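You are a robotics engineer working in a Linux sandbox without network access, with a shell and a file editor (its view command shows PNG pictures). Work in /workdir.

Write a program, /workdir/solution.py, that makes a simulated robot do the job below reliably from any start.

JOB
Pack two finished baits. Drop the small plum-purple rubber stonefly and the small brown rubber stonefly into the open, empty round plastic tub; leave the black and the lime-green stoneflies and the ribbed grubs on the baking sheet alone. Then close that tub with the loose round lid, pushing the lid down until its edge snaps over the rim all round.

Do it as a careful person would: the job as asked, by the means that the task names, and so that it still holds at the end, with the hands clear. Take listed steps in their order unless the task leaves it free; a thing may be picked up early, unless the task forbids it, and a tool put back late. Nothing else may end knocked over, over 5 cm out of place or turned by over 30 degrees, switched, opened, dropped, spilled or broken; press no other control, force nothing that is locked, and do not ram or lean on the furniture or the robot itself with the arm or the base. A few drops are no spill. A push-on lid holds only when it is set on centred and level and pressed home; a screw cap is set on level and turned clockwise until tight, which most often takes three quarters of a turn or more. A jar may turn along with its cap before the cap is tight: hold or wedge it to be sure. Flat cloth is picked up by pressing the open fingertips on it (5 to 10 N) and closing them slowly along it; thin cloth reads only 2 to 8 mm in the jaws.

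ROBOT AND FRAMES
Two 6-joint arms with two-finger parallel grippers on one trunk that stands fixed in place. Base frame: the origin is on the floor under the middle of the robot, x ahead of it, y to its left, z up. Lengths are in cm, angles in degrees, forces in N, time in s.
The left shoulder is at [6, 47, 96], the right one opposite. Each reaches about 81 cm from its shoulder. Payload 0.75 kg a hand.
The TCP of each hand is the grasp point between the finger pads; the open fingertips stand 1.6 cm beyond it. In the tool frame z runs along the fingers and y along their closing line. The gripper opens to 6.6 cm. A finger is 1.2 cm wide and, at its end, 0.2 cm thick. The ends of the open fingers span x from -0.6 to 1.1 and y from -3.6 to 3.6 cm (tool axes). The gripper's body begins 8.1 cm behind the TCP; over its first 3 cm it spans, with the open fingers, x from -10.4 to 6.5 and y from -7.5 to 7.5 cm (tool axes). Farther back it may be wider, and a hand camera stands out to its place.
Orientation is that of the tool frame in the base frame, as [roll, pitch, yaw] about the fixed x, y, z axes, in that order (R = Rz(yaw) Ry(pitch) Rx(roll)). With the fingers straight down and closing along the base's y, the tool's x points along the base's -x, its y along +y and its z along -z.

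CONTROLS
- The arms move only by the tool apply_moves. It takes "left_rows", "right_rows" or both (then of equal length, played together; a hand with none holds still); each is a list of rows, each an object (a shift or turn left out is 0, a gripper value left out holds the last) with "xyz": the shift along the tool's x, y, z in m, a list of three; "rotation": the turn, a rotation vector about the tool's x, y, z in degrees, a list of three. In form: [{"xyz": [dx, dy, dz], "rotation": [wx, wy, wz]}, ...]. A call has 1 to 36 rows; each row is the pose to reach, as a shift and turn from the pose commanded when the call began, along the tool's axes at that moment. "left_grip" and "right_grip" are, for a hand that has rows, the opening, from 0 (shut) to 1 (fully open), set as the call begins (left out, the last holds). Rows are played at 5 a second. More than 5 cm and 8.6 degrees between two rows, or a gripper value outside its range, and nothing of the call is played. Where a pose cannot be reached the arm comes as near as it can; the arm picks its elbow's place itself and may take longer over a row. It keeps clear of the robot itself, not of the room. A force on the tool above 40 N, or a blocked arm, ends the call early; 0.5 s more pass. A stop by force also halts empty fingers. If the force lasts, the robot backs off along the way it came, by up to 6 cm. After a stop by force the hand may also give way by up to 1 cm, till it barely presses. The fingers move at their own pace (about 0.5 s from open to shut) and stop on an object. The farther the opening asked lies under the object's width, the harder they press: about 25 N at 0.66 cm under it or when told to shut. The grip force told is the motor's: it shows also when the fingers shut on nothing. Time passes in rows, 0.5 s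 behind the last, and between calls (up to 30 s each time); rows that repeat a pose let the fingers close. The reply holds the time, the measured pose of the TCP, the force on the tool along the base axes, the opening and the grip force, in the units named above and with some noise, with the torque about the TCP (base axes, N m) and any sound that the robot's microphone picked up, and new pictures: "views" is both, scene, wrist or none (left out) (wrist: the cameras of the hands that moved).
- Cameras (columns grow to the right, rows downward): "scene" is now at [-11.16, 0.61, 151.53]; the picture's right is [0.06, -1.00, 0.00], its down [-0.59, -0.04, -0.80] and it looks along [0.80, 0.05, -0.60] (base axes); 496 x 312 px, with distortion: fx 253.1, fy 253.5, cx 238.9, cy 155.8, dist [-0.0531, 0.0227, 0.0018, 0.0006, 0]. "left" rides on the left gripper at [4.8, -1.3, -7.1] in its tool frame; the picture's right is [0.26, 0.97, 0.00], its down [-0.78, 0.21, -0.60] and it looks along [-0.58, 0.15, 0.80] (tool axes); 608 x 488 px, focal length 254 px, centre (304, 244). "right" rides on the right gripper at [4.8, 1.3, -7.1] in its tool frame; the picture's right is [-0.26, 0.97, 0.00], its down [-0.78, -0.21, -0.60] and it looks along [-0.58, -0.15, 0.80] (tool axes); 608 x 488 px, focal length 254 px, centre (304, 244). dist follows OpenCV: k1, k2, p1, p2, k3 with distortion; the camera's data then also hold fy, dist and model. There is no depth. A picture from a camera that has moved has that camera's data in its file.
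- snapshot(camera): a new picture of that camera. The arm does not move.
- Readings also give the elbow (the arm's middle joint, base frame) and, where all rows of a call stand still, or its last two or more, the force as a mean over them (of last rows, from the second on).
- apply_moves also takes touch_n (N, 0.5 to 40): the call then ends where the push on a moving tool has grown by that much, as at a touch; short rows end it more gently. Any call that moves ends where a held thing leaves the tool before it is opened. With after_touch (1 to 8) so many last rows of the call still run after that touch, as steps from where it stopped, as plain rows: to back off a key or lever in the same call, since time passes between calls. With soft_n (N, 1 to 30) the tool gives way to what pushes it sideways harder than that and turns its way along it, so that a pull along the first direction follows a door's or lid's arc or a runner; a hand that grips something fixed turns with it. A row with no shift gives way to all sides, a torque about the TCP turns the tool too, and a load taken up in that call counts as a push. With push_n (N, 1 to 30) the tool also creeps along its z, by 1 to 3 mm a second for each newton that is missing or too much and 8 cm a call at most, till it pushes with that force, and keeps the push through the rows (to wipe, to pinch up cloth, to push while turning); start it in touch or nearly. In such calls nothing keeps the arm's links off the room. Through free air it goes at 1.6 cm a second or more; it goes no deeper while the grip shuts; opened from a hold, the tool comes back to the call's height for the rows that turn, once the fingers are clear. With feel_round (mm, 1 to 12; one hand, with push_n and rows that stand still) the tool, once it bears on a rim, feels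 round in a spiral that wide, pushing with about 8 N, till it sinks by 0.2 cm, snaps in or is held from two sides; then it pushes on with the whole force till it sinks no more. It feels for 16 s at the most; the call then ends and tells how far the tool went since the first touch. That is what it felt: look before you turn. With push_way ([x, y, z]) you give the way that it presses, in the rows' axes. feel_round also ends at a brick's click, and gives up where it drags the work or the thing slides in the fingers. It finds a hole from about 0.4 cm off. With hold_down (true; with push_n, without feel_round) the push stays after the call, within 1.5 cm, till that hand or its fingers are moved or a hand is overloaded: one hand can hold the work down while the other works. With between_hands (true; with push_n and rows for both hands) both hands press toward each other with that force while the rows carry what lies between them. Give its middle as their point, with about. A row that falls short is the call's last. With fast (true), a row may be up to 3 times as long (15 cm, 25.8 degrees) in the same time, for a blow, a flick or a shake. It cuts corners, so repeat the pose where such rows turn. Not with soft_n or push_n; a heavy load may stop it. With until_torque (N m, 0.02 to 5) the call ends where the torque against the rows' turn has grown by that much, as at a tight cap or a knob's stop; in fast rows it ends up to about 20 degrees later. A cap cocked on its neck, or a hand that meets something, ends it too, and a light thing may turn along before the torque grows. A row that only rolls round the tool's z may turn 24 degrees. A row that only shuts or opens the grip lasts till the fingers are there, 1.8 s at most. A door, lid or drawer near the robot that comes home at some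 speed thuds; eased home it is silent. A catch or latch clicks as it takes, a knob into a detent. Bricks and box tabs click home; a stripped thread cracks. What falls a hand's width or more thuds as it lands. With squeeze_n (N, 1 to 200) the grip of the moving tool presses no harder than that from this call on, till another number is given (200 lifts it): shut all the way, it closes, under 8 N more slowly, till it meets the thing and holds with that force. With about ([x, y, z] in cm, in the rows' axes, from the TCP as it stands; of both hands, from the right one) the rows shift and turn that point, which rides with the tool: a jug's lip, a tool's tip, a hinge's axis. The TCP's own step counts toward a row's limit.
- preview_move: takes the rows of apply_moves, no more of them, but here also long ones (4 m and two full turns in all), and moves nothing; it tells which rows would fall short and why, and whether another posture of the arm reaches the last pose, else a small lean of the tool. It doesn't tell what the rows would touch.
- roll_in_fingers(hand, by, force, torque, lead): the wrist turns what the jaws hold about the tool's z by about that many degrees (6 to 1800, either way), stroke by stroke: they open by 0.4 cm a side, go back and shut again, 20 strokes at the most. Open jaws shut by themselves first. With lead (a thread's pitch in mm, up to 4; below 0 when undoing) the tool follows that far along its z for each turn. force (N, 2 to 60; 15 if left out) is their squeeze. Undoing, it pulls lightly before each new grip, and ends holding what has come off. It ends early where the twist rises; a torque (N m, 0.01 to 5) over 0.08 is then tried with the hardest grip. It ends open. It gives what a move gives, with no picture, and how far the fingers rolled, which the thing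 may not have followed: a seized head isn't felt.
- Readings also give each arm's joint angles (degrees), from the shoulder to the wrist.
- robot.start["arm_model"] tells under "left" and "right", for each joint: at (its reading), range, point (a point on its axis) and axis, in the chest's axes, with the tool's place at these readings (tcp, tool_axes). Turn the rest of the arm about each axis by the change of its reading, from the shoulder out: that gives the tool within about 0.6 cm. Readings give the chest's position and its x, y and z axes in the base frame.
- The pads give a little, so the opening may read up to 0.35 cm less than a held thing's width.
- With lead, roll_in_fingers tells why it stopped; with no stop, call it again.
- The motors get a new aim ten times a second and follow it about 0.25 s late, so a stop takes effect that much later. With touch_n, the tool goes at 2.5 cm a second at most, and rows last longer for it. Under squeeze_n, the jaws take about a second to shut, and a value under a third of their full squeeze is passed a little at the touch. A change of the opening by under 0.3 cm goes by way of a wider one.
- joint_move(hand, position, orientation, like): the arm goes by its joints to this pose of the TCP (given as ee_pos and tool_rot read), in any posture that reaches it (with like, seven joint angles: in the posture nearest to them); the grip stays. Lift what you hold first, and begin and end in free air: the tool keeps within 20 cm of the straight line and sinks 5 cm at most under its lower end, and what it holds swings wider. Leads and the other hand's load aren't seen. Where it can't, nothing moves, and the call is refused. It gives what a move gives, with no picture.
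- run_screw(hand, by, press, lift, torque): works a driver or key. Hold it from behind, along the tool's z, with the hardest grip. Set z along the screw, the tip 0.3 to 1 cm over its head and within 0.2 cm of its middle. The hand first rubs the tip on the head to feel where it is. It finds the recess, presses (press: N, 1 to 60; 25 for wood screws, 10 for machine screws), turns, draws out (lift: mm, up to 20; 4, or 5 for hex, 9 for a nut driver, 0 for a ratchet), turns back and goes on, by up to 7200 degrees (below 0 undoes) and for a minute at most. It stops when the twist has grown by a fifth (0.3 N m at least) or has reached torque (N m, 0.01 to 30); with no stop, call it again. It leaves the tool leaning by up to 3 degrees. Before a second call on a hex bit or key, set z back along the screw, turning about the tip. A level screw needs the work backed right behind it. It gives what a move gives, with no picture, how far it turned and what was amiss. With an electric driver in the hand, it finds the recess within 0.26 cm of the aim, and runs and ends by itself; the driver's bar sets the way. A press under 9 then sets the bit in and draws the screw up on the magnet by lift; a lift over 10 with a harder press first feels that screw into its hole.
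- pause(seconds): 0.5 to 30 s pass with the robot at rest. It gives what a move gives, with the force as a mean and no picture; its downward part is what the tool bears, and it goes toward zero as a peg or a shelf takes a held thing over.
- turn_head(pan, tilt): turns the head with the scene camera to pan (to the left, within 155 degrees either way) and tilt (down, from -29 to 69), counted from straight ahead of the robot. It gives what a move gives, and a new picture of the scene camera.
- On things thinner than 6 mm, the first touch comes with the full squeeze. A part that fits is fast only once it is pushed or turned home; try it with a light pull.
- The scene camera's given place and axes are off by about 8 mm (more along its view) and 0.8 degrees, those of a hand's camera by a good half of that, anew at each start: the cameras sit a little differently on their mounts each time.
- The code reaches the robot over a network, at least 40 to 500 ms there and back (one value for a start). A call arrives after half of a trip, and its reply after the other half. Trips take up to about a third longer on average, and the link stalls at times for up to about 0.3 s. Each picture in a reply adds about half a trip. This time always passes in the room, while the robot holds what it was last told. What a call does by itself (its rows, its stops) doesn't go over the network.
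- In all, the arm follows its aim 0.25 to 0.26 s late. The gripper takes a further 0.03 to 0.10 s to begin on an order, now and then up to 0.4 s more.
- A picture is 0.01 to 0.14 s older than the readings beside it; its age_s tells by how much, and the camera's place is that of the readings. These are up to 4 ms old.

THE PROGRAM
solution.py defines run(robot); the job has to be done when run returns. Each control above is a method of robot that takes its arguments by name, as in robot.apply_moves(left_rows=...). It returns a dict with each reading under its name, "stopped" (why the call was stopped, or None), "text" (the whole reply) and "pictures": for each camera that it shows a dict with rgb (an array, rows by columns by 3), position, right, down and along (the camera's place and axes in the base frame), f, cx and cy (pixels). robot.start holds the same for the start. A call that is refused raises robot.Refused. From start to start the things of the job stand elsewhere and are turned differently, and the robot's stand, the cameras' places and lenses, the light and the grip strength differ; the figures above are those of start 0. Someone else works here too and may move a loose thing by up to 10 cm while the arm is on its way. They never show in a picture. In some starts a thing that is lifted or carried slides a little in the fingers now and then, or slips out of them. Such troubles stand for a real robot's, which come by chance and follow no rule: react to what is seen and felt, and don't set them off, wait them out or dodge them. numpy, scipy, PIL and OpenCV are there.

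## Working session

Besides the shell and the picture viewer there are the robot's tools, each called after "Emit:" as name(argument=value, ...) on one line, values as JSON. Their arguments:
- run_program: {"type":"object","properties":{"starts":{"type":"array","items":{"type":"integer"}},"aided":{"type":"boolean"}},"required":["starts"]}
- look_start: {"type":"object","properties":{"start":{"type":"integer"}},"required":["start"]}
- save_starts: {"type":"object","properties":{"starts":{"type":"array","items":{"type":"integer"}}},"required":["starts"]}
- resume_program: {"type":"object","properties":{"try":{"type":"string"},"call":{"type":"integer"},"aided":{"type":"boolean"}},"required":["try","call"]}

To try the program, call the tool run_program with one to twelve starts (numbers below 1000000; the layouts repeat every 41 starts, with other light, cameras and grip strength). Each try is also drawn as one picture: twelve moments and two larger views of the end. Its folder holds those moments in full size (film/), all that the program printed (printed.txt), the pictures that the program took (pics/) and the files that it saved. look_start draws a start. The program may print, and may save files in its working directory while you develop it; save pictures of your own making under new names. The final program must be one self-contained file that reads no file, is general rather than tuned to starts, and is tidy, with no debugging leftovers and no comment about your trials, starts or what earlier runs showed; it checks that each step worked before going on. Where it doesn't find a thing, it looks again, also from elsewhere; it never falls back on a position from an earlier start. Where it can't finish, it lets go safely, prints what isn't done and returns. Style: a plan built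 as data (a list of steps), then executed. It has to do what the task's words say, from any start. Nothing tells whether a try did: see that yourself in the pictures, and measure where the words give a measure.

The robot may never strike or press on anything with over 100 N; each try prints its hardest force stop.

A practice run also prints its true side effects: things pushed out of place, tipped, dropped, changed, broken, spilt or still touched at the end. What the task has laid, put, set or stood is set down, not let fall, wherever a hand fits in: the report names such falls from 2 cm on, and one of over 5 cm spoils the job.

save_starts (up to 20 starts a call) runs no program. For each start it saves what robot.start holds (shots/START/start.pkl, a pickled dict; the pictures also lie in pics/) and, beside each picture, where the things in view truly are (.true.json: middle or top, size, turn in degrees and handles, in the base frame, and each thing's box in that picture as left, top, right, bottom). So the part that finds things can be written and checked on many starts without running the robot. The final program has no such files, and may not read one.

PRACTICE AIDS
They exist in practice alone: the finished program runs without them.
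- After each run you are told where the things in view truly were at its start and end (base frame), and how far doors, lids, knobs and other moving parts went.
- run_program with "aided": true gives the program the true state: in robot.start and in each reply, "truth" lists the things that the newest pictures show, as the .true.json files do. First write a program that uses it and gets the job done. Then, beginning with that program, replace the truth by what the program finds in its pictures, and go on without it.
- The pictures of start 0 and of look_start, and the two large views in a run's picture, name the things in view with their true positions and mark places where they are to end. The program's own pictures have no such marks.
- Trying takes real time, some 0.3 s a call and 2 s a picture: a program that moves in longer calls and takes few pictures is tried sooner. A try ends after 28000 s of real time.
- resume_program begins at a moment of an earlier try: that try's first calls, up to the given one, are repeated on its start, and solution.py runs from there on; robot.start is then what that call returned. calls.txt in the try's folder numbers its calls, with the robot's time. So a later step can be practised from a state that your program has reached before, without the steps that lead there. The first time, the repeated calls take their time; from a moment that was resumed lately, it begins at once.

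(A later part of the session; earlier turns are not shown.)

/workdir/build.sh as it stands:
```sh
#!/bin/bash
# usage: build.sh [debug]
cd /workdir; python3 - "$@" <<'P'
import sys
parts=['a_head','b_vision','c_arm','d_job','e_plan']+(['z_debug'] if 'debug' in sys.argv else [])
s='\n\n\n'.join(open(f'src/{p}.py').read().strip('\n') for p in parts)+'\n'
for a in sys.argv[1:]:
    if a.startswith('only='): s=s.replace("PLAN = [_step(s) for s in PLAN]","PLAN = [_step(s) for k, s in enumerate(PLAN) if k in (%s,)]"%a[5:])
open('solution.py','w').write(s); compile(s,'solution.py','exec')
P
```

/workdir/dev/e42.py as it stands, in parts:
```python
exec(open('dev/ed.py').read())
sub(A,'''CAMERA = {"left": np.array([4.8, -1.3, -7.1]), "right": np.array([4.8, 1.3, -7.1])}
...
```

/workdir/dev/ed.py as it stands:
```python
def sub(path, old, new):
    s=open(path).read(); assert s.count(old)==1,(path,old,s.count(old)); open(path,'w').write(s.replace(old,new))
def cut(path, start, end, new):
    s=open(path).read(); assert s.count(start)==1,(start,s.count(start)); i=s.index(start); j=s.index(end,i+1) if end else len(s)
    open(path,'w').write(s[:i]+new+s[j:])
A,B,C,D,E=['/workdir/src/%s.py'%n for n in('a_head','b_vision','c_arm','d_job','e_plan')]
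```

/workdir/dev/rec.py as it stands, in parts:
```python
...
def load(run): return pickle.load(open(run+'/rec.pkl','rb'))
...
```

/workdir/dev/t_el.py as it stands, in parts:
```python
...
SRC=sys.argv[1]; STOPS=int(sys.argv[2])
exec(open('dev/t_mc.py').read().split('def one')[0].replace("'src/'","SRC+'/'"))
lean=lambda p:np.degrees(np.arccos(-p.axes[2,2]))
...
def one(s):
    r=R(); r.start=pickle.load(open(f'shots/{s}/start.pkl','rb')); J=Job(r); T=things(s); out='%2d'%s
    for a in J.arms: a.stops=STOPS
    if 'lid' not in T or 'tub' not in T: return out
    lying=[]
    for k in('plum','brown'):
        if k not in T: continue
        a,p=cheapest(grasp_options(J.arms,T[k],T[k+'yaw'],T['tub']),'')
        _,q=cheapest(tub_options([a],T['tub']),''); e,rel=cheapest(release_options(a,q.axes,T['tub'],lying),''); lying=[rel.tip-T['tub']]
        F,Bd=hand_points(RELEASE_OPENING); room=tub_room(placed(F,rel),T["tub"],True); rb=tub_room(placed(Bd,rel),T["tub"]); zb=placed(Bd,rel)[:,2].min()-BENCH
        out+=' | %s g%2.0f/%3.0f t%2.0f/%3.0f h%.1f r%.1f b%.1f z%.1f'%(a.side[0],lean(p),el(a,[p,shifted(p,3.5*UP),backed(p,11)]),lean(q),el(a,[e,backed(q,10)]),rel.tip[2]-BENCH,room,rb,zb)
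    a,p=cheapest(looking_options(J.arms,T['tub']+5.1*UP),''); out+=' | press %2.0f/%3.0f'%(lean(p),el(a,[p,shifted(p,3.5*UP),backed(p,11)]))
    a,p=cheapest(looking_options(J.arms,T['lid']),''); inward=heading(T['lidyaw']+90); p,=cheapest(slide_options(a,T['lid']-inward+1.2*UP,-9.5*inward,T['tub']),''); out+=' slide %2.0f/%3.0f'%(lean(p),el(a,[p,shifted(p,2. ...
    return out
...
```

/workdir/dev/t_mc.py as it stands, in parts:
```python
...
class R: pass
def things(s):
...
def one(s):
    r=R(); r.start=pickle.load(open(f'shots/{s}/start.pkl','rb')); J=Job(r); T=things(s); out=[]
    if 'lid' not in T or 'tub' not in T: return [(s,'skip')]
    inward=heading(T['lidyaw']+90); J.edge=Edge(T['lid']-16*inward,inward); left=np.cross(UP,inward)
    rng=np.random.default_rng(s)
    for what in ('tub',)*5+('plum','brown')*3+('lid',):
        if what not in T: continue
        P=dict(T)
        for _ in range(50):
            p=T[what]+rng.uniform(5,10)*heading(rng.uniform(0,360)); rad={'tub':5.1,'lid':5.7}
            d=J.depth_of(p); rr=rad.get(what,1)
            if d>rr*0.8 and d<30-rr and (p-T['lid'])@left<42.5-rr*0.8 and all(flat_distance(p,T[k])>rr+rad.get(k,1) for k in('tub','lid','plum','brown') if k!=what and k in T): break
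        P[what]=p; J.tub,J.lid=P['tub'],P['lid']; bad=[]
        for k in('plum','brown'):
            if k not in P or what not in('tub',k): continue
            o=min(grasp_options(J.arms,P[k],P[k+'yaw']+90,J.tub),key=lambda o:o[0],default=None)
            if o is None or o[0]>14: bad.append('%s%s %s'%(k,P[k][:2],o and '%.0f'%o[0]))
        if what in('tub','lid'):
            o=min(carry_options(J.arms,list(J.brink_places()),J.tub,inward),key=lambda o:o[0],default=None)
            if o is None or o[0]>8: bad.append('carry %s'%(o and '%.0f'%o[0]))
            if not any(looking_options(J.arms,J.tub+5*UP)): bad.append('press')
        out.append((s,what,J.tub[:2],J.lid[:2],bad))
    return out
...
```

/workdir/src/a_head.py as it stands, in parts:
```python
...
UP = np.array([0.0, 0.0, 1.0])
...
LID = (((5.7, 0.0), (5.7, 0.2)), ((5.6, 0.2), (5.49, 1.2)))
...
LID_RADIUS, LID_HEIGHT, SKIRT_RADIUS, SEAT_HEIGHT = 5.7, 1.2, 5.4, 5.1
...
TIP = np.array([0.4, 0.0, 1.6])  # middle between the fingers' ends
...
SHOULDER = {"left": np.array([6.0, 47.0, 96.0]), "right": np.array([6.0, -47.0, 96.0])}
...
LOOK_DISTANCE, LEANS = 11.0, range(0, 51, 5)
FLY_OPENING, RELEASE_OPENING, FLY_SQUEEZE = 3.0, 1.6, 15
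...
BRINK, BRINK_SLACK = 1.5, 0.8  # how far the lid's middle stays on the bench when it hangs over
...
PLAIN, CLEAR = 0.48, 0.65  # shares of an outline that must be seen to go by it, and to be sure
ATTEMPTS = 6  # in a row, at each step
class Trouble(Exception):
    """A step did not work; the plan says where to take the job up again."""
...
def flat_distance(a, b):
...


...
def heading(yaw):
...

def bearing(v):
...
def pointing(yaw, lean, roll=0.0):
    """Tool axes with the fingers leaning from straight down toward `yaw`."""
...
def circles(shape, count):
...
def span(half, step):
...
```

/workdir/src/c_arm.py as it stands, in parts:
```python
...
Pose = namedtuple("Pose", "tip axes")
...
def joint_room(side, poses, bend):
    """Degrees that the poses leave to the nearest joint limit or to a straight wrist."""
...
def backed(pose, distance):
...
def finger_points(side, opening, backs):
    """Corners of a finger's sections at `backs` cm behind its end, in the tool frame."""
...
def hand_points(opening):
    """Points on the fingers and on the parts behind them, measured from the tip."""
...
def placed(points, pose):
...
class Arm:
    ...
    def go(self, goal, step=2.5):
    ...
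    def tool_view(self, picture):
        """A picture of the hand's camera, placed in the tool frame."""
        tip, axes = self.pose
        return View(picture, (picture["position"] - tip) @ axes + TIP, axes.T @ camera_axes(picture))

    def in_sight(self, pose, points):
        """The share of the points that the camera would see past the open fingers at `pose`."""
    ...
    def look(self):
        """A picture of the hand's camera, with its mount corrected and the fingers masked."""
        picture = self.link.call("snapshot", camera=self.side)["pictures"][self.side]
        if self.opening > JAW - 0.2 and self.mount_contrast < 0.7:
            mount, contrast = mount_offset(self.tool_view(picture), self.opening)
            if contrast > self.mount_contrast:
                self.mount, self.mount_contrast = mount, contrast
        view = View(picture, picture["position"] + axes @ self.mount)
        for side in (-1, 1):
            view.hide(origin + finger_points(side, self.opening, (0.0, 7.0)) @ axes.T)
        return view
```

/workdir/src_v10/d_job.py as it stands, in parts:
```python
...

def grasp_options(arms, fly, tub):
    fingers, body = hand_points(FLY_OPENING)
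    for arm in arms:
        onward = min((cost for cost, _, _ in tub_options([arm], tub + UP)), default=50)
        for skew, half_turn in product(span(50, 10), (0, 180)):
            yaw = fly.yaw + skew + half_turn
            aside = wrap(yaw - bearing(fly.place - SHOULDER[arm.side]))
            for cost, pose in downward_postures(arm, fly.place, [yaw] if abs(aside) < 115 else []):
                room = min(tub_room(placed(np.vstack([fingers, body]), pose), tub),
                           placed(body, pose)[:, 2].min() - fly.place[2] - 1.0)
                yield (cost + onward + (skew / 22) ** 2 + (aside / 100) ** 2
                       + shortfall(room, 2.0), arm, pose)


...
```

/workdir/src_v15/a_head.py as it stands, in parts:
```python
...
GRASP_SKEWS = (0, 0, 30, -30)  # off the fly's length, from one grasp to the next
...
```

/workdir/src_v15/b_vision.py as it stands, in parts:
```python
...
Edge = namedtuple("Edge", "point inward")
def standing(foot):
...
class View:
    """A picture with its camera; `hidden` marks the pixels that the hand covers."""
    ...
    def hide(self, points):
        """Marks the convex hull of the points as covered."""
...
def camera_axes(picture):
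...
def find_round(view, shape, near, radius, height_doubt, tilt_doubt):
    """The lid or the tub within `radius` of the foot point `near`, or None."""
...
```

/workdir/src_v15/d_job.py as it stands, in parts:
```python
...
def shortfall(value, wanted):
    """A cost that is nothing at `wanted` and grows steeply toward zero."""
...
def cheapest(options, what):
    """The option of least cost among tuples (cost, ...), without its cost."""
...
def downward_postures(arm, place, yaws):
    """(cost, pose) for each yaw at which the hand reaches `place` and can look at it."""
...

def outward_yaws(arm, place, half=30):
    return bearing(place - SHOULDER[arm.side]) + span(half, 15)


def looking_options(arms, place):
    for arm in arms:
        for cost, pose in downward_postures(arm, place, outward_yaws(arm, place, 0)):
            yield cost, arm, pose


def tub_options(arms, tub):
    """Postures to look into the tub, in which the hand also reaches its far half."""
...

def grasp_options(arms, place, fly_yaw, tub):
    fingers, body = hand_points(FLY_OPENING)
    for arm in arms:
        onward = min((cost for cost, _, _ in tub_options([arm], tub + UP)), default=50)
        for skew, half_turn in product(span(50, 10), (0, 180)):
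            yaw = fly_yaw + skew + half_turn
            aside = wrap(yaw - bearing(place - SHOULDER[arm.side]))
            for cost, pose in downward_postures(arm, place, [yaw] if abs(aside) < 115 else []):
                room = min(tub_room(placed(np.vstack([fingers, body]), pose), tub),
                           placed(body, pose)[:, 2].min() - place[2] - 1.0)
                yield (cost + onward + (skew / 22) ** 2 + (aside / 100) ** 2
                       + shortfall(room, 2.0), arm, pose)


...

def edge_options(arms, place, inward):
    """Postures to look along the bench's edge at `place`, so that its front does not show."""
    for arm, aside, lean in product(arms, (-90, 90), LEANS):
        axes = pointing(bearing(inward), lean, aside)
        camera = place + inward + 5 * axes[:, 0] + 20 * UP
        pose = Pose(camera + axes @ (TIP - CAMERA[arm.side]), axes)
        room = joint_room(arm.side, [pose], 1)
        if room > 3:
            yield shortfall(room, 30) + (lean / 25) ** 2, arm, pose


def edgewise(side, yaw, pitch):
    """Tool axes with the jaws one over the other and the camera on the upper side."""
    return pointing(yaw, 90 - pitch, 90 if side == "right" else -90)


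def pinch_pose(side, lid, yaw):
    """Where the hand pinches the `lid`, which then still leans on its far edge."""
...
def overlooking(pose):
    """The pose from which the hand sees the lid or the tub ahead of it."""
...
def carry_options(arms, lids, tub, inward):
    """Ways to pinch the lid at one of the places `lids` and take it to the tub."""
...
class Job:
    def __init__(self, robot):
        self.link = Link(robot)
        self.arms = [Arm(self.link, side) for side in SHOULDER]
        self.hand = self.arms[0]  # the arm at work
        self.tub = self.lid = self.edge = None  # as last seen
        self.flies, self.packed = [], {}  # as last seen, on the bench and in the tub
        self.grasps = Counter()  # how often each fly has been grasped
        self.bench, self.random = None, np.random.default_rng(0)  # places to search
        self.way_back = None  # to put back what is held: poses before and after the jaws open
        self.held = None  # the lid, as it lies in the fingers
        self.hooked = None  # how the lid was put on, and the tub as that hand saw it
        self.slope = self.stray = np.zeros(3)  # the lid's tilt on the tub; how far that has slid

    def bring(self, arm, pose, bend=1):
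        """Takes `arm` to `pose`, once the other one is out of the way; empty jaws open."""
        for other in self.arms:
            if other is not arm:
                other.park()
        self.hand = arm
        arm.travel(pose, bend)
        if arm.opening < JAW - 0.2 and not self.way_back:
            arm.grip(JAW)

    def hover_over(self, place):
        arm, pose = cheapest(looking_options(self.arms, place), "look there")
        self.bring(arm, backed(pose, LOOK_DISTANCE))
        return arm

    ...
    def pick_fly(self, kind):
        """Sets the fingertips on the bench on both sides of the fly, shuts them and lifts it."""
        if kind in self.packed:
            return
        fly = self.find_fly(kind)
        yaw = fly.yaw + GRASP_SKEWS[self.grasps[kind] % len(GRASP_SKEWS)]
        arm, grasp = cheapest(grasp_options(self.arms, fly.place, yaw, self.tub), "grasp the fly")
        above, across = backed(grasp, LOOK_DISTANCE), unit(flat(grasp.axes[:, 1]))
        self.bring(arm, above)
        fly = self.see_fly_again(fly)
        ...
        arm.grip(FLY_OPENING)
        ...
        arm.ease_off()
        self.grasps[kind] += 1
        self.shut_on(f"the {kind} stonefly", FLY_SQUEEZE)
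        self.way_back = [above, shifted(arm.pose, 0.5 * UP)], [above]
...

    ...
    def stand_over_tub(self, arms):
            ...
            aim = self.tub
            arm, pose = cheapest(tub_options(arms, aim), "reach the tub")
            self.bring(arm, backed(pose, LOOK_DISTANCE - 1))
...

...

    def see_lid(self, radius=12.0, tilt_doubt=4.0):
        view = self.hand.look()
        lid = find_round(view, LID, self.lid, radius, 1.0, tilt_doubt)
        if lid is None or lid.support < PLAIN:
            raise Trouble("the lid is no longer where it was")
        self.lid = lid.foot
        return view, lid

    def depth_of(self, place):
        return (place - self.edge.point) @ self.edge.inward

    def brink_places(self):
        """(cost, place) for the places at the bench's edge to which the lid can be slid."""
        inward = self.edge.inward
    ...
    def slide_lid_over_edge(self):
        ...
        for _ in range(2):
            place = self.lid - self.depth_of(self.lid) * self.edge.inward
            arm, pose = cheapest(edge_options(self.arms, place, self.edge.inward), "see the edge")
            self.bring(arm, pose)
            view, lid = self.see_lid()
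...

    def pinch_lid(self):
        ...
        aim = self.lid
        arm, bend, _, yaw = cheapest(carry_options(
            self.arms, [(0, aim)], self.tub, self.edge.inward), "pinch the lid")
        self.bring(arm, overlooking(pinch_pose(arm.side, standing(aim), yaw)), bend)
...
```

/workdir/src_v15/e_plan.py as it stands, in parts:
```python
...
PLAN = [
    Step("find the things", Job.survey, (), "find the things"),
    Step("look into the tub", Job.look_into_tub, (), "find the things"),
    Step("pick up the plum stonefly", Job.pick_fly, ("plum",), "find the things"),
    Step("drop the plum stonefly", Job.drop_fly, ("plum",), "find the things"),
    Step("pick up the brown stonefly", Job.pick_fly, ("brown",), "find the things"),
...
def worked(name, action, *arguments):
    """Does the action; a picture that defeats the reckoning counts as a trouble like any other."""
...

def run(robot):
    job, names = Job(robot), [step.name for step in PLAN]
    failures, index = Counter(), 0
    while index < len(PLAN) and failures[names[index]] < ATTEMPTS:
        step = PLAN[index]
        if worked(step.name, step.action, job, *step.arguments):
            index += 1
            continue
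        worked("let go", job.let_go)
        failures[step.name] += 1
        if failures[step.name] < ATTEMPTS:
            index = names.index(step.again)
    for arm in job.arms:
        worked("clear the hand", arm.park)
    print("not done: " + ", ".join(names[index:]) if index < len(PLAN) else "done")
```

```bash
cd /workdir; cat > dev/e43.py <<'E'
exec(open('dev/ed.py').read())
sub(C,'''        view = View(picture, picture["position"] + axes @ self.mount)
        for side in (-1, 1):
            view.hide(origin + finger_points(side, self.opening, (0.0, 7.0)) @ axes.T)
''','''        view = View(picture, picture["position"] + self.pose.axes @ self.mount)
        for finger in (-1, 1):
            view.hide(placed(finger_points(finger, self.opening, (0.0, 7.0)) - TIP, self.pose))
''')
sub(C,'''        return View(picture, (picture["position"] - tip) @ axes + TIP, axes.T @ camera_axes(picture))
''','''        position = (picture["position"] - tip) @ axes + TIP
        return View(picture, position, axes.T @ camera_axes(picture))
''')
cut(D,'def edge_options(arms, place, inward):','def edgewise(','''def edge_options(arms, lid, edge):
    """Postures that show the lid and the bench's edge near it, but not the bench's front."""
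    place = lid - ((lid - edge.point) @ edge.inward) * edge.inward
    outline = circles(((LID_RADIUS + 1.0, LID_HEIGHT / 2),), 24)
    line = place + span(20, 1.0)[:, None] * np.cross(UP, edge.inward)
    sights = (lid + outline, place + BRINK * edge.inward + outline,
              line[flat_distance(line, place) > LID_RADIUS])
    for arm, aside, lean, offset in product(arms, (-90, 90), LEANS, (2, 5, 8)):
        axes = pointing(bearing(edge.inward), lean, aside)
        camera = place + edge.inward + offset * axes[:, 0] + 20 * UP
        pose = Pose(camera + axes @ (TIP - arm.eye.position), axes)
        room = joint_room(arm.side, [pose], 1)
        if room > 3:
            hidden = sum(shortfall(arm.in_sight(pose, points), 1.0) for points in sights)
            yield shortfall(room, 30) + (lean / 25) ** 2 + hidden, arm, pose


''')
E
python3 dev/e43.py
cat > dev/t_see.py <<'E'
exec(open('dev/t_mc.py').read().split('def one')[0])
lean=lambda p:np.degrees(np.arccos(-p.axes[2,2]))
def one(s):
    r=R(); r.start=pickle.load(open(f'shots/{s}/start.pkl','rb')); J=Job(r); T=things(s); out='%2d'%s
    if s==16: T['lid']=np.array([47,0,94.]); T['lidyaw']=-90
    if 'lid' not in T or 'tub' not in T: return out
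    inward=heading(T['lidyaw']+90); J.edge=Edge(T['lid']-16*inward,inward); J.tub,J.lid=T['tub'],T['lid']
    arm,bend,place,yaw=cheapest(carry_options(J.arms,list(J.brink_places()),J.tub,inward),'')
    lid=place+5*inward; P=place-BRINK*inward
    O=circles(((LID_RADIUS,0.6),),48); line=P+span(20,1.0)[:,None]*np.cross(UP,inward); line=line[flat_distance(line,P)>LID_RADIUS]
    def show(a,p): return '%s l%2.0f %.2f %.2f %.2f'%(a.side[0],lean(p),a.in_sight(p,lid+O),a.in_sight(p,place+O),a.in_sight(p,line))
    old=[]
    for a,aside,l in product(J.arms,(-90,90),LEANS):
        axes=pointing(bearing(inward),l,aside); p=Pose(P+inward+5*axes[:,0]+20*UP+axes@(TIP-a.eye.position),axes); room=joint_room(a.side,[p],1)
        if room>3: old.append((shortfall(room,30)+(l/25)**2,a,p))
    out+=' old '+show(*cheapest(old,''))
    c,a,p=min(edge_options(J.arms,lid,J.edge),key=lambda o:o[0]); out+=' | new %s off %.0f c%.1f'%(show(a,p),(placed(a.eye.position-TIP,p)-P)@p.axes[:,0],c)
    p=overlooking(pinch_pose(arm.side,standing(place),yaw)); out+=' | pinch %.2f back %.2f'%(arm.in_sight(p,place+O),arm.in_sight(backed(p,4),place+O))
    return out
with Pool(2) as p: print('\n'.join(p.map(one,range(30))))
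E
python3 dev/t_see.py
```

```text
 0
 1 old r l10 1.00 0.90 0.50 | new r l 0 0.92 0.92 0.67 off 8 c1.5 | pinch 0.77 back 0.92
 2 old r l 5 1.00 0.92 0.53 | new r l 0 0.92 0.92 0.67 off 8 c1.4 | pinch 0.79 back 0.92
 3 old r l10 1.00 0.90 0.47 | new r l 0 0.92 0.92 0.67 off 8 c1.6 | pinch 0.77 back 0.92
 4 old r l10 1.00 0.90 0.47 | new r l 0 0.92 0.92 0.67 off 8 c1.6 | pinch 0.77 back 0.92
 5 old r l 5 1.00 0.94 0.53 | new r l 0 0.92 0.92 0.67 off 8 c1.3 | pinch 0.77 back 0.92
 6 old r l10 1.00 0.90 0.47 | new r l 0 0.92 0.92 0.67 off 8 c1.6 | pinch 0.79 back 0.92
 7 old r l 0 0.88 0.96 0.57 | new r l10 0.88 1.00 0.70 off 8 c1.2 | pinch 0.79 back 0.92
 8 old r l 5 0.90 1.00 0.60 | new r l10 0.88 1.00 0.70 off 8 c1.4 | pinch 0.79 back 0.92
 9 old r l 5 1.00 0.94 0.53 | new r l 0 0.92 0.92 0.67 off 8 c1.4 | pinch 0.77 back 0.92
10 old r l 0 0.85 0.96 0.57 | new r l 0 0.92 0.92 0.67 off 8 c1.3 | pinch 0.79 back 0.92
11 old r l10 1.00 0.90 0.50 | new r l 0 0.92 0.92 0.67 off 8 c1.5 | pinch 0.79 back 0.92
12 old r l10 1.00 0.90 0.47 | new r l 0 0.92 0.92 0.67 off 8 c1.6 | pinch 0.79 back 0.92
13 old r l 0 0.98 1.00 0.57 | new r l 0 0.92 0.92 0.67 off 8 c1.3 | pinch 0.77 back 0.90
14 old r l10 1.00 0.90 0.47 | new r l 0 0.92 0.92 0.67 off 8 c1.6 | pinch 0.77 back 0.92
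15 old r l 5 1.00 0.94 0.53 | new r l 0 0.92 0.92 0.67 off 8 c1.4 | pinch 0.77 back 0.92
16 old r l35 0.69 0.31 0.00 | new r l10 1.00 0.85 0.63 off 8 c3.1 | pinch 0.77 back 0.92
17 old r l 5 1.00 0.96 0.53 | new r l 0 0.92 0.92 0.67 off 8 c1.3 | pinch 0.77 back 0.92
18 old r l 0 0.85 0.96 0.57 | new r l 0 0.92 0.92 0.67 off 8 c1.3 | pinch 0.77 back 0.92
19 old r l10 1.00 0.90 0.50 | new r l 0 0.90 0.92 0.67 off 8 c1.6 | pinch 0.79 back 0.92
20 old r l10 1.00 0.90 0.50 | new r l 0 0.92 0.92 0.67 off 8 c1.6 | pinch 0.79 back 0.90
21 old r l 0 0.98 1.00 0.57 | new r l 0 0.92 0.92 0.67 off 8 c1.3 | pinch 0.77 back 0.92
22 old l l25 0.88 0.60 0.00 | new r l10 1.00 0.85 0.63 off 8 c2.2 | pinch 0.79 back 0.92
23 old r l 0 0.98 1.00 0.57 | new r l 0 0.92 0.92 0.67 off 8 c1.3 | pinch 0.77 back 0.92
24 old r l 0 0.98 1.00 0.57 | new r l 0 0.92 0.92 0.67 off 8 c1.3 | pinch 0.77 back 0.92
25 old r l10 1.00 0.90 0.50 | new r l 0 0.92 0.92 0.67 off 8 c1.6 | pinch 0.79 back 0.92
26 old r l 0 0.85 0.96 0.57 | new r l 0 0.92 0.92 0.67 off 8 c1.3 | pinch 0.77 back 0.92
27 old r l 5 1.00 0.96 0.53 | new r l 0 0.92 0.92 0.67 off 8 c1.4 | pinch 0.79 back 0.92
28 old r l 0 0.98 1.00 0.57 | new r l 0 0.92 0.92 0.67 off 8 c1.3 | pinch 0.77 back 0.92
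29 old r l 5 1.00 0.94 0.53 | new r l 0 0.92 0.92 0.67 off 8 c1.4 | pinch 0.79 back 0.92
```

```bash
cd /workdir; cat > dev/e44.py <<'E'
exec(open('dev/ed.py').read())
sub(D,'''    sights = (lid + outline, place + BRINK * edge.inward + outline,
              line[flat_distance(line, place) > LID_RADIUS])
    for arm, aside, lean, offset in product(arms, (-90, 90), LEANS, (2, 5, 8)):
''','''    sights = ((lid + outline, 1.0), (place + BRINK * edge.inward + outline, 1.0),
              (line[flat_distance(line, place) > LID_RADIUS], 0.6))
    for arm, aside, lean, offset in product(arms, (-90, 90), LEANS, (5.0, 6.5, 8.0)):
''')
sub(D,'''            hidden = sum(shortfall(arm.in_sight(pose, points), 1.0) for points in sights)
''','''            hidden = sum(shortfall(arm.in_sight(pose, points), share) for points, share in sights)
''')
sub(D,'''            place = self.lid - self.depth_of(self.lid) * self.edge.inward
            arm, pose = cheapest(edge_options(self.arms, place, self.edge.inward), "see the edge")
''','''            arm, pose = self.choose(edge_options(self.arms, self.lid, self.edge), "see the edge")
''')
sub(D,'''        self.grasps = Counter()  # how often each fly has been grasped
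''','''        self.failures = Counter()  # of each step, since it last worked
''')
sub(D,'''    def bring(self, arm, pose, bend=1):''','''    def choose(self, options, what):
        """The cheapest option; after repeated failures, chance varies it, to come from elsewhere."""
        spread = 3.0 * (max([1, *self.failures.values()]) - 1)
        return cheapest(((cost + spread * self.random.uniform(), *rest) for cost, *rest in options),
                        what)

    def bring(self, arm, pose, bend=1):''')
sub(D,'cheapest(looking_options(self.arms, place), "look there")','self.choose(looking_options(self.arms, place), "look there")')
sub(D,'cheapest(tub_options(arms, aim), "reach the tub")','self.choose(tub_options(arms, aim), "reach the tub")')
sub(D,'''        yaw = fly.yaw + GRASP_SKEWS[self.grasps[kind] % len(GRASP_SKEWS)]
        arm, grasp = cheapest(grasp_options(self.arms, fly.place, yaw, self.tub), "grasp the fly")
''','''        arm, grasp = self.choose(grasp_options(self.arms, fly, self.tub), "grasp the fly")
''')
sub(D,'''        self.grasps[kind] += 1
''','')
sub(D,'''def grasp_options(arms, place, fly_yaw, tub):
    fingers, body = hand_points(FLY_OPENING)
''','''def grasp_options(arms, fly, tub):
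    """Postures to grasp the fly across its body, for an arm that also reaches the tub."""
    place, (fingers, body) = fly.place, hand_points(FLY_OPENING)
''')
sub(D,'yaw = fly_yaw + skew + half_turn','yaw = fly.yaw + skew + half_turn')
sub(D,'''        arm, bend, _, yaw = cheapest(carry_options(
            self.arms, [(0, aim)]''','''        arm, bend, _, yaw = self.choose(carry_options(
            self.arms, [(0, aim)]''')
sub(D,'''def outward_yaws(arm, place, half=30):
    return bearing(place - SHOULDER[arm.side]) + span(half, 15)


def looking_options(arms, place):
    for arm in arms:
        for cost, pose in downward_postures(arm, place, outward_yaws(arm, place, 0)):
            yield cost, arm, pose
''','''def outward_yaws(arm, place, half=30):
    return bearing(place - SHOULDER[arm.side]) + span(half, 15)


def looking_options(arms, place):
    """Postures to look down at `place`, at best with the hand turned as the arm points."""
    for arm, veer in product(arms, (0, 30, -30)):
        for cost, pose in downward_postures(arm, place, outward_yaws(arm, place, 0) + veer):
            yield cost + abs(veer) / 30, arm, pose
''')
cut(D,'    def see_lid(self','    def depth_of(','''    def see_lid(self, radius=12.0, tilt_doubt=4.0):
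        """Finds the lid near where it was; if too little of it shows, from farther off."""
        for retreat in (0.0, 4.0):
            if retreat:
                self.hand.go(backed(self.hand.pose, retreat))
            view = self.hand.look()
            lid = find_round(view, LID, self.lid, radius, 1.0, tilt_doubt)
            if lid and lid.support > PLAIN:
                self.lid = lid.foot
                return view, lid
        raise Trouble("the lid is no longer where it was")

''')
cut(E,'def run(robot):',None,'''def run(robot):
    job, names = Job(robot), [step.name for step in PLAN]
    index = 0
    while index < len(PLAN) and job.failures[names[index]] < ATTEMPTS:
        step = PLAN[index]
        if worked(step.name, step.action, job, *step.arguments):
            job.failures[step.name] = 0
            index += 1
            continue
        worked("let go", job.let_go)
        job.failures[step.name] += 1
        if job.failures[step.name] < ATTEMPTS:
            index = names.index(step.again)
    for arm in job.arms:
        worked("clear the hand", arm.park)
    print("not done: " + ", ".join(names[index:]) if index < len(PLAN) else "done")
''')
E
python3 dev/e44.py; ./build.sh; python3 dev/lint.py; python3 dev/t_see.py | cut -c1-70 | awk '{k=$0; sub(/^ ?[0-9]+/,"",k); if(!(k in s)){s[k]=1; print}}'
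sed -i "s/grasp_options(J.arms,T\[k\],T\[k+'yaw'\],T\['tub'\])/grasp_options(J.arms,Fly(k,T[k],T[k+'yaw'],1,0),T['tub'])/" dev/t_el.py; time python3 dev/t_el.py src 0 > /tmp/c.txt; python3 - <<'E'
import re
a=open('/tmp/b.txt').read().split('\n'); c=open('/tmp/c.txt').read().split('\n')
f=lambda l:re.findall(r'[lr] g ?\d+|t ?\d+/|press +\d+|slide +\d+',l)
for x,y in zip(a,c):
    if f(x)!=f(y): print(x); print(y)
E
```

```text
1032 101         """The cheapest option; after repeated failures, chance varies it, to come from elsewhere."""
1487 lines
 0
 1 old r l10 1.00 0.90 0.50 | new r l 5 1.00 0.85 0.63 off 8 c0.3 | pi
 2 old r l 5 1.00 0.92 0.53 | new r l 5 1.00 0.88 0.63 off 8 c0.2 | pi
 3 old r l10 1.00 0.90 0.47 | new r l 5 1.00 0.88 0.63 off 8 c0.3 | pi
 4 old r l10 1.00 0.90 0.47 | new r l 5 1.00 0.85 0.63 off 8 c0.3 | pi
 5 old r l 5 1.00 0.94 0.53 | new r l 5 1.00 0.90 0.60 off 6 c0.1 | pi
 7 old r l 0 0.88 0.96 0.57 | new r l 0 1.00 1.00 0.57 off 5 c0.1 | pi
 8 old r l 5 0.90 1.00 0.60 | new r l 5 1.00 0.88 0.63 off 8 c0.3 | pi
10 old r l 0 0.85 0.96 0.57 | new r l 0 0.94 0.96 0.60 off 6 c0.1 | pi
11 old r l10 1.00 0.90 0.50 | new r l 5 1.00 0.88 0.63 off 8 c0.3 | pi
13 old r l 0 0.98 1.00 0.57 | new r l 0 0.94 0.96 0.60 off 6 c0.1 | pi
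16 old r l35 0.69 0.31 0.00 | new r l15 0.92 0.79 0.50 off 8 c1.6 | pi
17 old r l 5 1.00 0.96 0.53 | new r l 0 0.92 0.92 0.67 off 8 c0.2 | pi
19 old r l10 1.00 0.90 0.50 | new r l 5 1.00 0.90 0.63 off 8 c0.3 | pi
21 old r l 0 0.98 1.00 0.57 | new r l 0 0.98 1.00 0.57 off 5 c0.0 | pi
22 old l l25 0.88 0.60 0.00 | new r l10 1.00 0.85 0.63 off 8 c0.9 | pi
24 old r l 0 0.98 1.00 0.57 | new r l 0 0.98 1.00 0.57 off 5 c0.1 | pi
27 old r l 5 1.00 0.96 0.53 | new r l 5 1.00 0.92 0.60 off 6 c0.1 | pi
29 old r l 5 1.00 0.94 0.53 | new r l 5 1.00 0.88 0.63 off 8 c0.2 | pi
real	0m19.369s
user	0m36.370s
sys	0m0.650s
```

```bash
cd /workdir; cat > dev/e45.py <<'E'
exec(open('dev/ed.py').read())
sub(D,'''        """The cheapest option; after repeated failures, chance varies it, to come from elsewhere."""
        spread = 3.0 * (max([1, *self.failures.values()]) - 1)
        return cheapest(((cost + spread * self.random.uniform(), *rest) for cost, *rest in options),
                        what)
''','''        """The cheapest option; after repeated failures chance varies it, for a fresh view."""
        spread = 3.0 * (max([1, *self.failures.values()]) - 1)
        varied = ((cost + spread * self.random.uniform(), *rest) for cost, *rest in options)
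        return cheapest(varied, what)
''')
E
python3 dev/e45.py; ./build.sh; python3 dev/lint.py; ./build.sh debug
```

```text
1487 lines
```

Emit:
run_program(starts=[221,222,224,225,226,227,230,231,232,234,262,246], aided=true)

```text
start 221: the program ran to its end; ended at 280 s after 146 calls; force stops 0; side effects: none; picture: runs/074_start221/film.png
truly, at the start (base frame, cm): plum stonefly middle [39.1, 27.5, 94.3], turned -160.0 degrees; bait tub middle [40.1, 16.6, 97.0], turned -40.0 degrees; brown stonefly middle [54.8, 41.2, 94.3], turned -179.0 degrees; tool drawer middle [48.6, -27.4, 83.5], slid to 0.0 (shut 0.0, open 30.0); jug cap middle [66.9, 22.0, 101.2], turned -90.0 degrees; tub lid middle [47.0, 0.0, 94.6], turned -90.0 degrees; hook drawer middle [48.6, 15.4, 83.5], slid to 0.0 (shut 0.0, open 30.0)
truly, at the end (base frame, cm): bait tub middle [38.6, 17.3, 97.0], turned -41.0 degrees; tub lid middle [38.6, 17.3, 99.6], turned -72.0 degrees; tool drawer middle [48.6, -27.4, 83.5], slid to 0.0 (shut 0.0, open 30.0)
truly, parts that move: tool drawer slides from 0 (shut) to 300 (open) mm: 0 at the start, 0 to 0 on the way, 0 at the end; hook drawer slides from 0 (shut) to 300 (open) mm: 0 at the start, 0 to 0 on the way, 0 at the end
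done

start 222: the program ran to its end; ended at 283 s after 131 calls; force stops 0; side effects: none; picture: runs/074_start222/film.png
truly, at the start (base frame, cm): plum stonefly middle [47.4, 19.6, 94.3], turned 132.0 degrees; bait tub middle [42.8, 7.9, 97.0], turned -92.0 degrees; brown stonefly middle [26.5, 19.9, 94.3], turned -98.0 degrees; tool drawer middle [43.6, -37.4, 83.5], slid to 0.0 (shut 0.0, open 30.0); jug cap middle [61.9, 12.0, 101.2], turned -90.0 degrees; tub lid middle [62.9, 9.7, 99.9], turned -90.0 degrees; hook drawer middle [43.6, 5.4, 83.5], slid to 0.0 (shut 0.0, open 30.0); tub lid middle [42.0, -10.0, 94.6], turned -90.0 degrees; plastisol puck middle [62.9, 9.7, 96.7], turned -90.0 degrees; bait tub middle [62.9, 9.7, 97.4], turned -90.0 degrees
truly, at the end (base frame, cm): bait tub middle [41.5, 8.0, 97.0], turned -94.0 degrees; tool drawer middle [43.6, -37.4, 83.5], slid to 0.0 (shut 0.0, open 30.0); tub lid middle [41.4, 8.0, 99.7], turned -71.0 degrees
truly, parts that move: tool drawer slides from 0 (shut) to 300 (open) mm: 0 at the start, 0 to 0 on the way, 0 at the end; hook drawer slides from 0 (shut) to 300 (open) mm: 0 at the start, 0 to 0 on the way, 0 at the end
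done

start 224: the program ran to its end; ended at 268 s after 134 calls; force stops 0; side effects: none; picture: runs/074_start224/film.png
truly, at the start (base frame, cm): plum stonefly middle [34.1, 22.5, 94.3], turned -41.0 degrees; bait tub middle [41.4, 11.6, 97.0], turned 83.0 degrees; brown stonefly middle [44.3, 31.7, 94.3], turned -67.0 degrees; tool drawer middle [43.6, -32.4, 83.5], slid to 0.0 (shut 0.0, open 30.0); jug cap middle [61.9, 17.0, 101.2], turned -90.0 degrees; tub lid middle [62.9, 14.7, 99.9], turned -90.0 degrees; hook drawer middle [43.6, 10.4, 83.5], slid to 0.0 (shut 0.0, open 30.0); plastisol puck middle [62.9, 14.7, 96.7], turned -90.0 degrees; bait tub middle [62.9, 14.7, 97.4], turned -90.0 degrees; tub lid middle [42.0, -5.0, 94.6], turned -90.0 degrees; chartreuse bottle cap middle [56.0, -82.0, 108.0], turned -90.0 degrees
truly, at the end (base frame, cm): bait tub middle [40.0, 12.1, 97.0], turned 81.0 degrees; tool drawer middle [43.6, -32.4, 83.5], slid to 0.0 (shut 0.0, open 30.0); tub lid middle [40.0, 12.1, 99.6], turned -73.0 degrees; chartreuse bottle cap middle [56.0, -82.0, 108.0], turned -90.0 degrees
truly, parts that move: tool drawer slides from 0 (shut) to 300 (open) mm: 0 at the start, 0 to 0 on the way, 0 at the end; hook drawer slides from 0 (shut) to 300 (open) mm: 0 at the start, 0 to 0 on the way, 0 at the end
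done

start 225: the program ran to its end; ended at 293 s after 151 calls; force stops 0; side effects: none; picture: runs/074_start225/film.png
truly, at the start (base frame, cm): plum stonefly middle [41.6, 20.9, 94.3], turned 64.0 degrees; bait tub middle [30.8, 10.0, 97.0], turned 91.0 degrees; brown stonefly middle [41.6, 28.6, 94.3], turned 90.0 degrees; jug cap middle [61.9, 17.0, 101.2], turned -90.0 degrees; tool drawer middle [43.6, -32.4, 83.5], slid to 0.0 (shut 0.0, open 30.0); tub lid middle [62.9, 14.7, 99.9], turned -90.0 degrees; plastisol puck middle [62.9, 14.7, 96.7], turned -90.0 degrees; bait tub middle [62.9, 14.7, 97.4], turned -90.0 degrees; hook drawer middle [43.6, 10.4, 83.5], slid to 0.0 (shut 0.0, open 30.0); tub lid middle [42.0, -5.0, 94.6], turned -90.0 degrees; chartreuse bottle cap middle [56.0, -82.0, 108.0], turned -90.0 degrees
truly, at the end (base frame, cm): bait tub middle [29.3, 10.4, 97.0], turned 92.0 degrees; tool drawer middle [43.6, -32.4, 83.5], slid to 0.0 (shut 0.0, open 30.0); tub lid middle [29.3, 10.4, 99.6], turned -77.0 degrees; chartreuse bottle cap middle [56.0, -82.0, 108.0], turned -90.0 degrees
truly, parts that move: tool drawer slides from 0 (shut) to 300 (open) mm: 0 at the start, 0 to 0 on the way, 0 at the end; hook drawer slides from 0 (shut) to 300 (open) mm: 0 at the start, 0 to 0 on the way, 0 at the end
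pick up the brown stonefly: the jaws did not shut on the brown stonefly
done

start 226: the program ran to its end; ended at 296 s after 145 calls; force stops 0; side effects: none; picture: runs/074_start226/film.png
truly, at the start (base frame, cm): plum stonefly middle [44.9, -5.1, 94.3], turned -151.0 degrees; bait tub middle [36.3, -4.5, 97.0], turned -179.0 degrees; brown stonefly middle [32.0, 8.8, 94.3], turned 146.0 degrees; tub lid middle [42.0, -25.0, 94.6], turned -90.0 degrees; hook drawer middle [43.6, -9.6, 83.5], slid to 0.0 (shut 0.0, open 30.0); jug cap middle [61.9, -3.0, 101.2], turned -90.0 degrees; tub lid middle [62.9, -5.3, 99.9], turned -90.0 degrees; plastisol puck middle [62.9, -5.3, 96.7], turned -90.0 degrees; bait tub middle [62.9, -5.3, 97.4], turned -90.0 degrees
truly, at the end (base frame, cm): plum stonefly middle [39.1, -3.9, 94.7], turned -128.0 degrees; bait tub middle [36.7, -4.3, 97.0], turned 180.0 degrees; brown stonefly middle [37.2, -6.8, 94.7], turned 111.0 degrees; tool drawer middle [43.6, -52.4, 83.5], slid to 0.0 (shut 0.0, open 30.0)
truly, parts that move: hook drawer slides from 0 (shut) to 300 (open) mm: 0 at the start, 0 to 0 on the way, 0 at the end; tool drawer slides from 0 (shut) to 300 (open) mm: 0 at the start, 0 to 0 on the way, 0 at the end
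done

start 227: the program ran to its end; ended at 323 s after 161 calls; force stops 0; side effects: none; picture: runs/074_start227/film.png
truly, at the start (base frame, cm): bait tub middle [32.9, 13.9, 97.0], turned -152.0 degrees; brown stonefly middle [35.6, 38.8, 94.3], turned -107.0 degrees; jug cap middle [61.9, 22.0, 101.2], turned -90.0 degrees; tub lid middle [62.9, 19.7, 99.9], turned -90.0 degrees; tub lid middle [42.0, 0.0, 94.6], turned -90.0 degrees; hook drawer middle [43.6, 15.4, 83.5], slid to 0.0 (shut 0.0, open 30.0); tool drawer middle [43.6, -27.4, 83.5], slid to 0.0 (shut 0.0, open 30.0); plastisol puck middle [62.9, 19.7, 96.7], turned -90.0 degrees; bait tub middle [62.9, 19.7, 97.4], turned -90.0 degrees; spare measuring cup middle [42.0, -85.4, 99.8], turned 10.0 degrees
truly, at the end (base frame, cm): bait tub middle [32.3, 14.0, 97.0], turned -155.0 degrees; tub lid middle [32.3, 14.0, 99.6], turned -78.0 degrees; chartreuse bottle cap middle [56.0, -77.0, 108.0], turned -90.0 degrees; tool drawer middle [43.6, -27.4, 83.5], slid to 0.0 (shut 0.0, open 30.0); chartreuse colorant bottle middle [56.0, -77.0, 100.3], turned -90.0 degrees; jug cap middle [61.9, 22.0, 101.2], turned -90.0 degrees; spare measuring cup middle [42.0, -85.4, 99.8], turned 10.0 degrees
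truly, parts that move: hook drawer slides from 0 (shut) to 300 (open) mm: 0 at the start, 0 to 0 on the way, 0 at the end; tool drawer slides from 0 (shut) to 300 (open) mm: 0 at the start, 0 to 0 on the way, 0 at the end
pick up the brown stonefly: the brown stonefly is no longer where it was
done

start 230: the program ran to its end; ended at 301 s after 149 calls; force stops 0; side effects: none; picture: runs/074_start230/film.png
truly, at the start (base frame, cm): plum stonefly middle [36.2, 27.8, 94.3], turned -111.0 degrees; bait tub middle [35.7, 11.5, 97.0], turned -36.0 degrees; brown stonefly middle [29.6, 30.0, 94.3], turned -79.0 degrees; jug cap middle [61.9, 17.0, 101.2], turned -90.0 degrees; tool drawer middle [43.6, -32.4, 83.5], slid to 0.0 (shut 0.0, open 30.0); tub lid middle [62.9, 14.7, 99.9], turned -90.0 degrees; plastisol puck middle [62.9, 14.7, 96.7], turned -90.0 degrees; bait tub middle [62.9, 14.7, 97.4], turned -90.0 degrees; hook drawer middle [43.6, 10.4, 83.5], slid to 0.0 (shut 0.0, open 30.0); tub lid middle [42.0, -5.0, 94.6], turned -90.0 degrees; chartreuse bottle cap middle [56.0, -82.0, 108.0], turned -90.0 degrees
truly, at the end (base frame, cm): bait tub middle [34.1, 11.4, 97.0], turned -35.0 degrees; tool drawer middle [43.6, -32.4, 83.5], slid to 0.0 (shut 0.0, open 30.0); tub lid middle [34.1, 11.4, 99.6], turned -79.0 degrees; chartreuse bottle cap middle [56.0, -82.0, 108.0], turned -90.0 degrees
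truly, parts that move: tool drawer slides from 0 (shut) to 300 (open) mm: 0 at the start, 0 to 0 on the way, 0 at the end; hook drawer slides from 0 (shut) to 300 (open) mm: 0 at the start, 0 to 0 on the way, 0 at the end
pick up the plum stonefly: the plum stonefly is no longer where it was
done

start 231: the program ran to its end; ended at 282 s after 137 calls; force stops 0; side effects: none; picture: runs/074_start231/film.png
truly, at the start (base frame, cm): plum stonefly middle [51.2, 8.3, 94.3], turned 128.0 degrees; bait tub middle [40.3, -1.7, 97.0], turned -90.0 degrees; brown stonefly middle [46.2, 15.4, 94.3], turned -10.0 degrees; tub lid middle [47.0, -20.0, 94.6], turned -90.0 degrees; hook drawer middle [48.6, -4.6, 83.5], slid to 0.0 (shut 0.0, open 30.0); jug cap middle [66.9, 2.0, 101.2], turned -90.0 degrees
truly, at the end (base frame, cm): plum stonefly middle [40.9, -3.6, 94.7], turned 124.0 degrees; bait tub middle [39.7, -1.8, 97.0], turned -88.0 degrees; brown stonefly middle [39.0, -2.7, 94.7], turned -77.0 degrees; tool drawer middle [48.6, -47.4, 83.5], slid to 0.0 (shut 0.0, open 30.0)
truly, parts that move: hook drawer slides from 0 (shut) to 300 (open) mm: 0 at the start, 0 to 0 on the way, 0 at the end; tool drawer slides from 0 (shut) to 300 (open) mm: 0 at the start, 0 to 0 on the way, 0 at the end
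done

start 232: the program ran to its end; ended at 274 s after 133 calls; force stops 0; side effects: none; picture: runs/074_start232/film.png
truly, at the start (base frame, cm): plum stonefly middle [40.5, 23.2, 94.3], turned 141.0 degrees; bait tub middle [36.7, 6.9, 97.0], turned 118.0 degrees; tool drawer middle [48.6, -37.4, 83.5], slid to 0.0 (shut 0.0, open 30.0); jug cap middle [66.9, 12.0, 101.2], turned -90.0 degrees; tub lid middle [47.0, -10.0, 94.6], turned -90.0 degrees; hook drawer middle [48.6, 5.4, 83.5], slid to 0.0 (shut 0.0, open 30.0)
truly, at the end (base frame, cm): bait tub middle [36.0, 7.4, 97.0], turned 116.0 degrees; tool drawer middle [48.6, -37.4, 83.5], slid to 0.0 (shut 0.0, open 30.0); tub lid middle [36.0, 7.4, 99.6], turned -94.0 degrees
truly, parts that move: tool drawer slides from 0 (shut) to 300 (open) mm: 0 at the start, 0 to 0 on the way, 0 at the end; hook drawer slides from 0 (shut) to 300 (open) mm: 0 at the start, 0 to 0 on the way, 0 at the end
done

start 234: the program ran to its end; ended at 305 s after 141 calls; force stops 0; side effects: none; picture: runs/074_start234/film.png
truly, at the start (base frame, cm): plum stonefly middle [48.1, 13.9, 94.3], turned -23.0 degrees; bait tub middle [44.8, 5.8, 97.0], turned 179.0 degrees; brown stonefly middle [44.2, 24.5, 94.3], turned -173.0 degrees; tool drawer middle [48.6, -37.4, 83.5], slid to 0.0 (shut 0.0, open 30.0); tub lid middle [47.0, -10.0, 94.6], turned -90.0 degrees; hook drawer middle [48.6, 5.4, 83.5], slid to 0.0 (shut 0.0, open 30.0); jug cap middle [66.9, 12.0, 101.2], turned -90.0 degrees
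truly, at the end (base frame, cm): bait tub middle [43.6, 6.4, 97.0], turned 180.0 degrees; tool drawer middle [48.6, -37.4, 83.5], slid to 0.0 (shut 0.0, open 30.0)
truly, parts that move: tool drawer slides from 0 (shut) to 300 (open) mm: 0 at the start, 0 to 0 on the way, 0 at the end; hook drawer slides from 0 (shut) to 300 (open) mm: 0 at the start, 0 to 0 on the way, 0 at the end
done

start 262: the program ran to its end; ended at 266 s after 139 calls; force stops 0; side effects: none; picture: runs/074_start262/film.png
truly, at the start (base frame, cm): plum stonefly middle [39.1, 27.5, 94.3], turned -160.0 degrees; bait tub middle [40.1, 16.6, 97.0], turned -40.0 degrees; brown stonefly middle [54.8, 41.2, 94.3], turned -179.0 degrees; jug cap middle [66.9, 22.0, 101.2], turned -90.0 degrees; tub lid middle [47.0, 0.0, 94.6], turned -90.0 degrees; hook drawer middle [48.6, 15.4, 83.5], slid to 0.0 (shut 0.0, open 30.0); tool drawer middle [48.6, -27.4, 83.5], slid to 0.0 (shut 0.0, open 30.0); tub lid middle [67.9, 19.7, 99.9], turned -90.0 degrees; plastisol puck middle [67.9, 19.7, 96.7], turned -90.0 degrees; bait tub middle [67.9, 19.7, 97.4], turned -90.0 degrees
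truly, at the end (base frame, cm): bait tub middle [38.6, 16.5, 97.0], turned -31.0 degrees; tub lid middle [38.6, 16.5, 99.6], turned -74.0 degrees; tool drawer middle [48.6, -27.4, 83.5], slid to 0.0 (shut 0.0, open 30.0)
truly, parts that move: hook drawer slides from 0 (shut) to 300 (open) mm: 0 at the start, 0 to 0 on the way, 0 at the end; tool drawer slides from 0 (shut) to 300 (open) mm: 0 at the start, 0 to 0 on the way, 0 at the end
done

start 246: the program ran to its end; ended at 281 s after 115 calls; force stops 0; side effects: none; picture: runs/074_start246/film.png
truly, at the start (base frame, cm): plum stonefly middle [54.7, 14.6, 94.3], turned 140.0 degrees; bait tub middle [46.1, 1.4, 97.0], turned 109.0 degrees; brown stonefly middle [36.6, 15.2, 94.3], turned 14.0 degrees
truly, at the end (base frame, cm): plum stonefly middle [48.1, 2.6, 94.7], turned 129.0 degrees; bait tub middle [45.9, 3.4, 97.0], turned 101.0 degrees; brown stonefly middle [46.6, 3.1, 94.7], turned -50.0 degrees
truly, parts that move: hook drawer slides from 0 (shut) to 300 (open) mm: 0 at the start, 0 to 0 on the way, 0 at the end
pick up the plum stonefly: the plum stonefly is no longer where it was
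pick up the plum stonefly: the plum stonefly is no longer where it was
slide the lid near the edge: no posture to look there
slide the lid near the edge: no posture to look there
slide the lid near the edge: no posture to look there
slide the lid near the edge: no posture to look there
slide the lid near the edge: no posture to look there
slide the lid near the edge: no posture to look there
not done: slide the lid near the edge, slide the lid over the edge, pinch the lid, hook the lid on the tub, let the lid down, look at the lid, level the lid, keep the tub in its place, press the lid home
```

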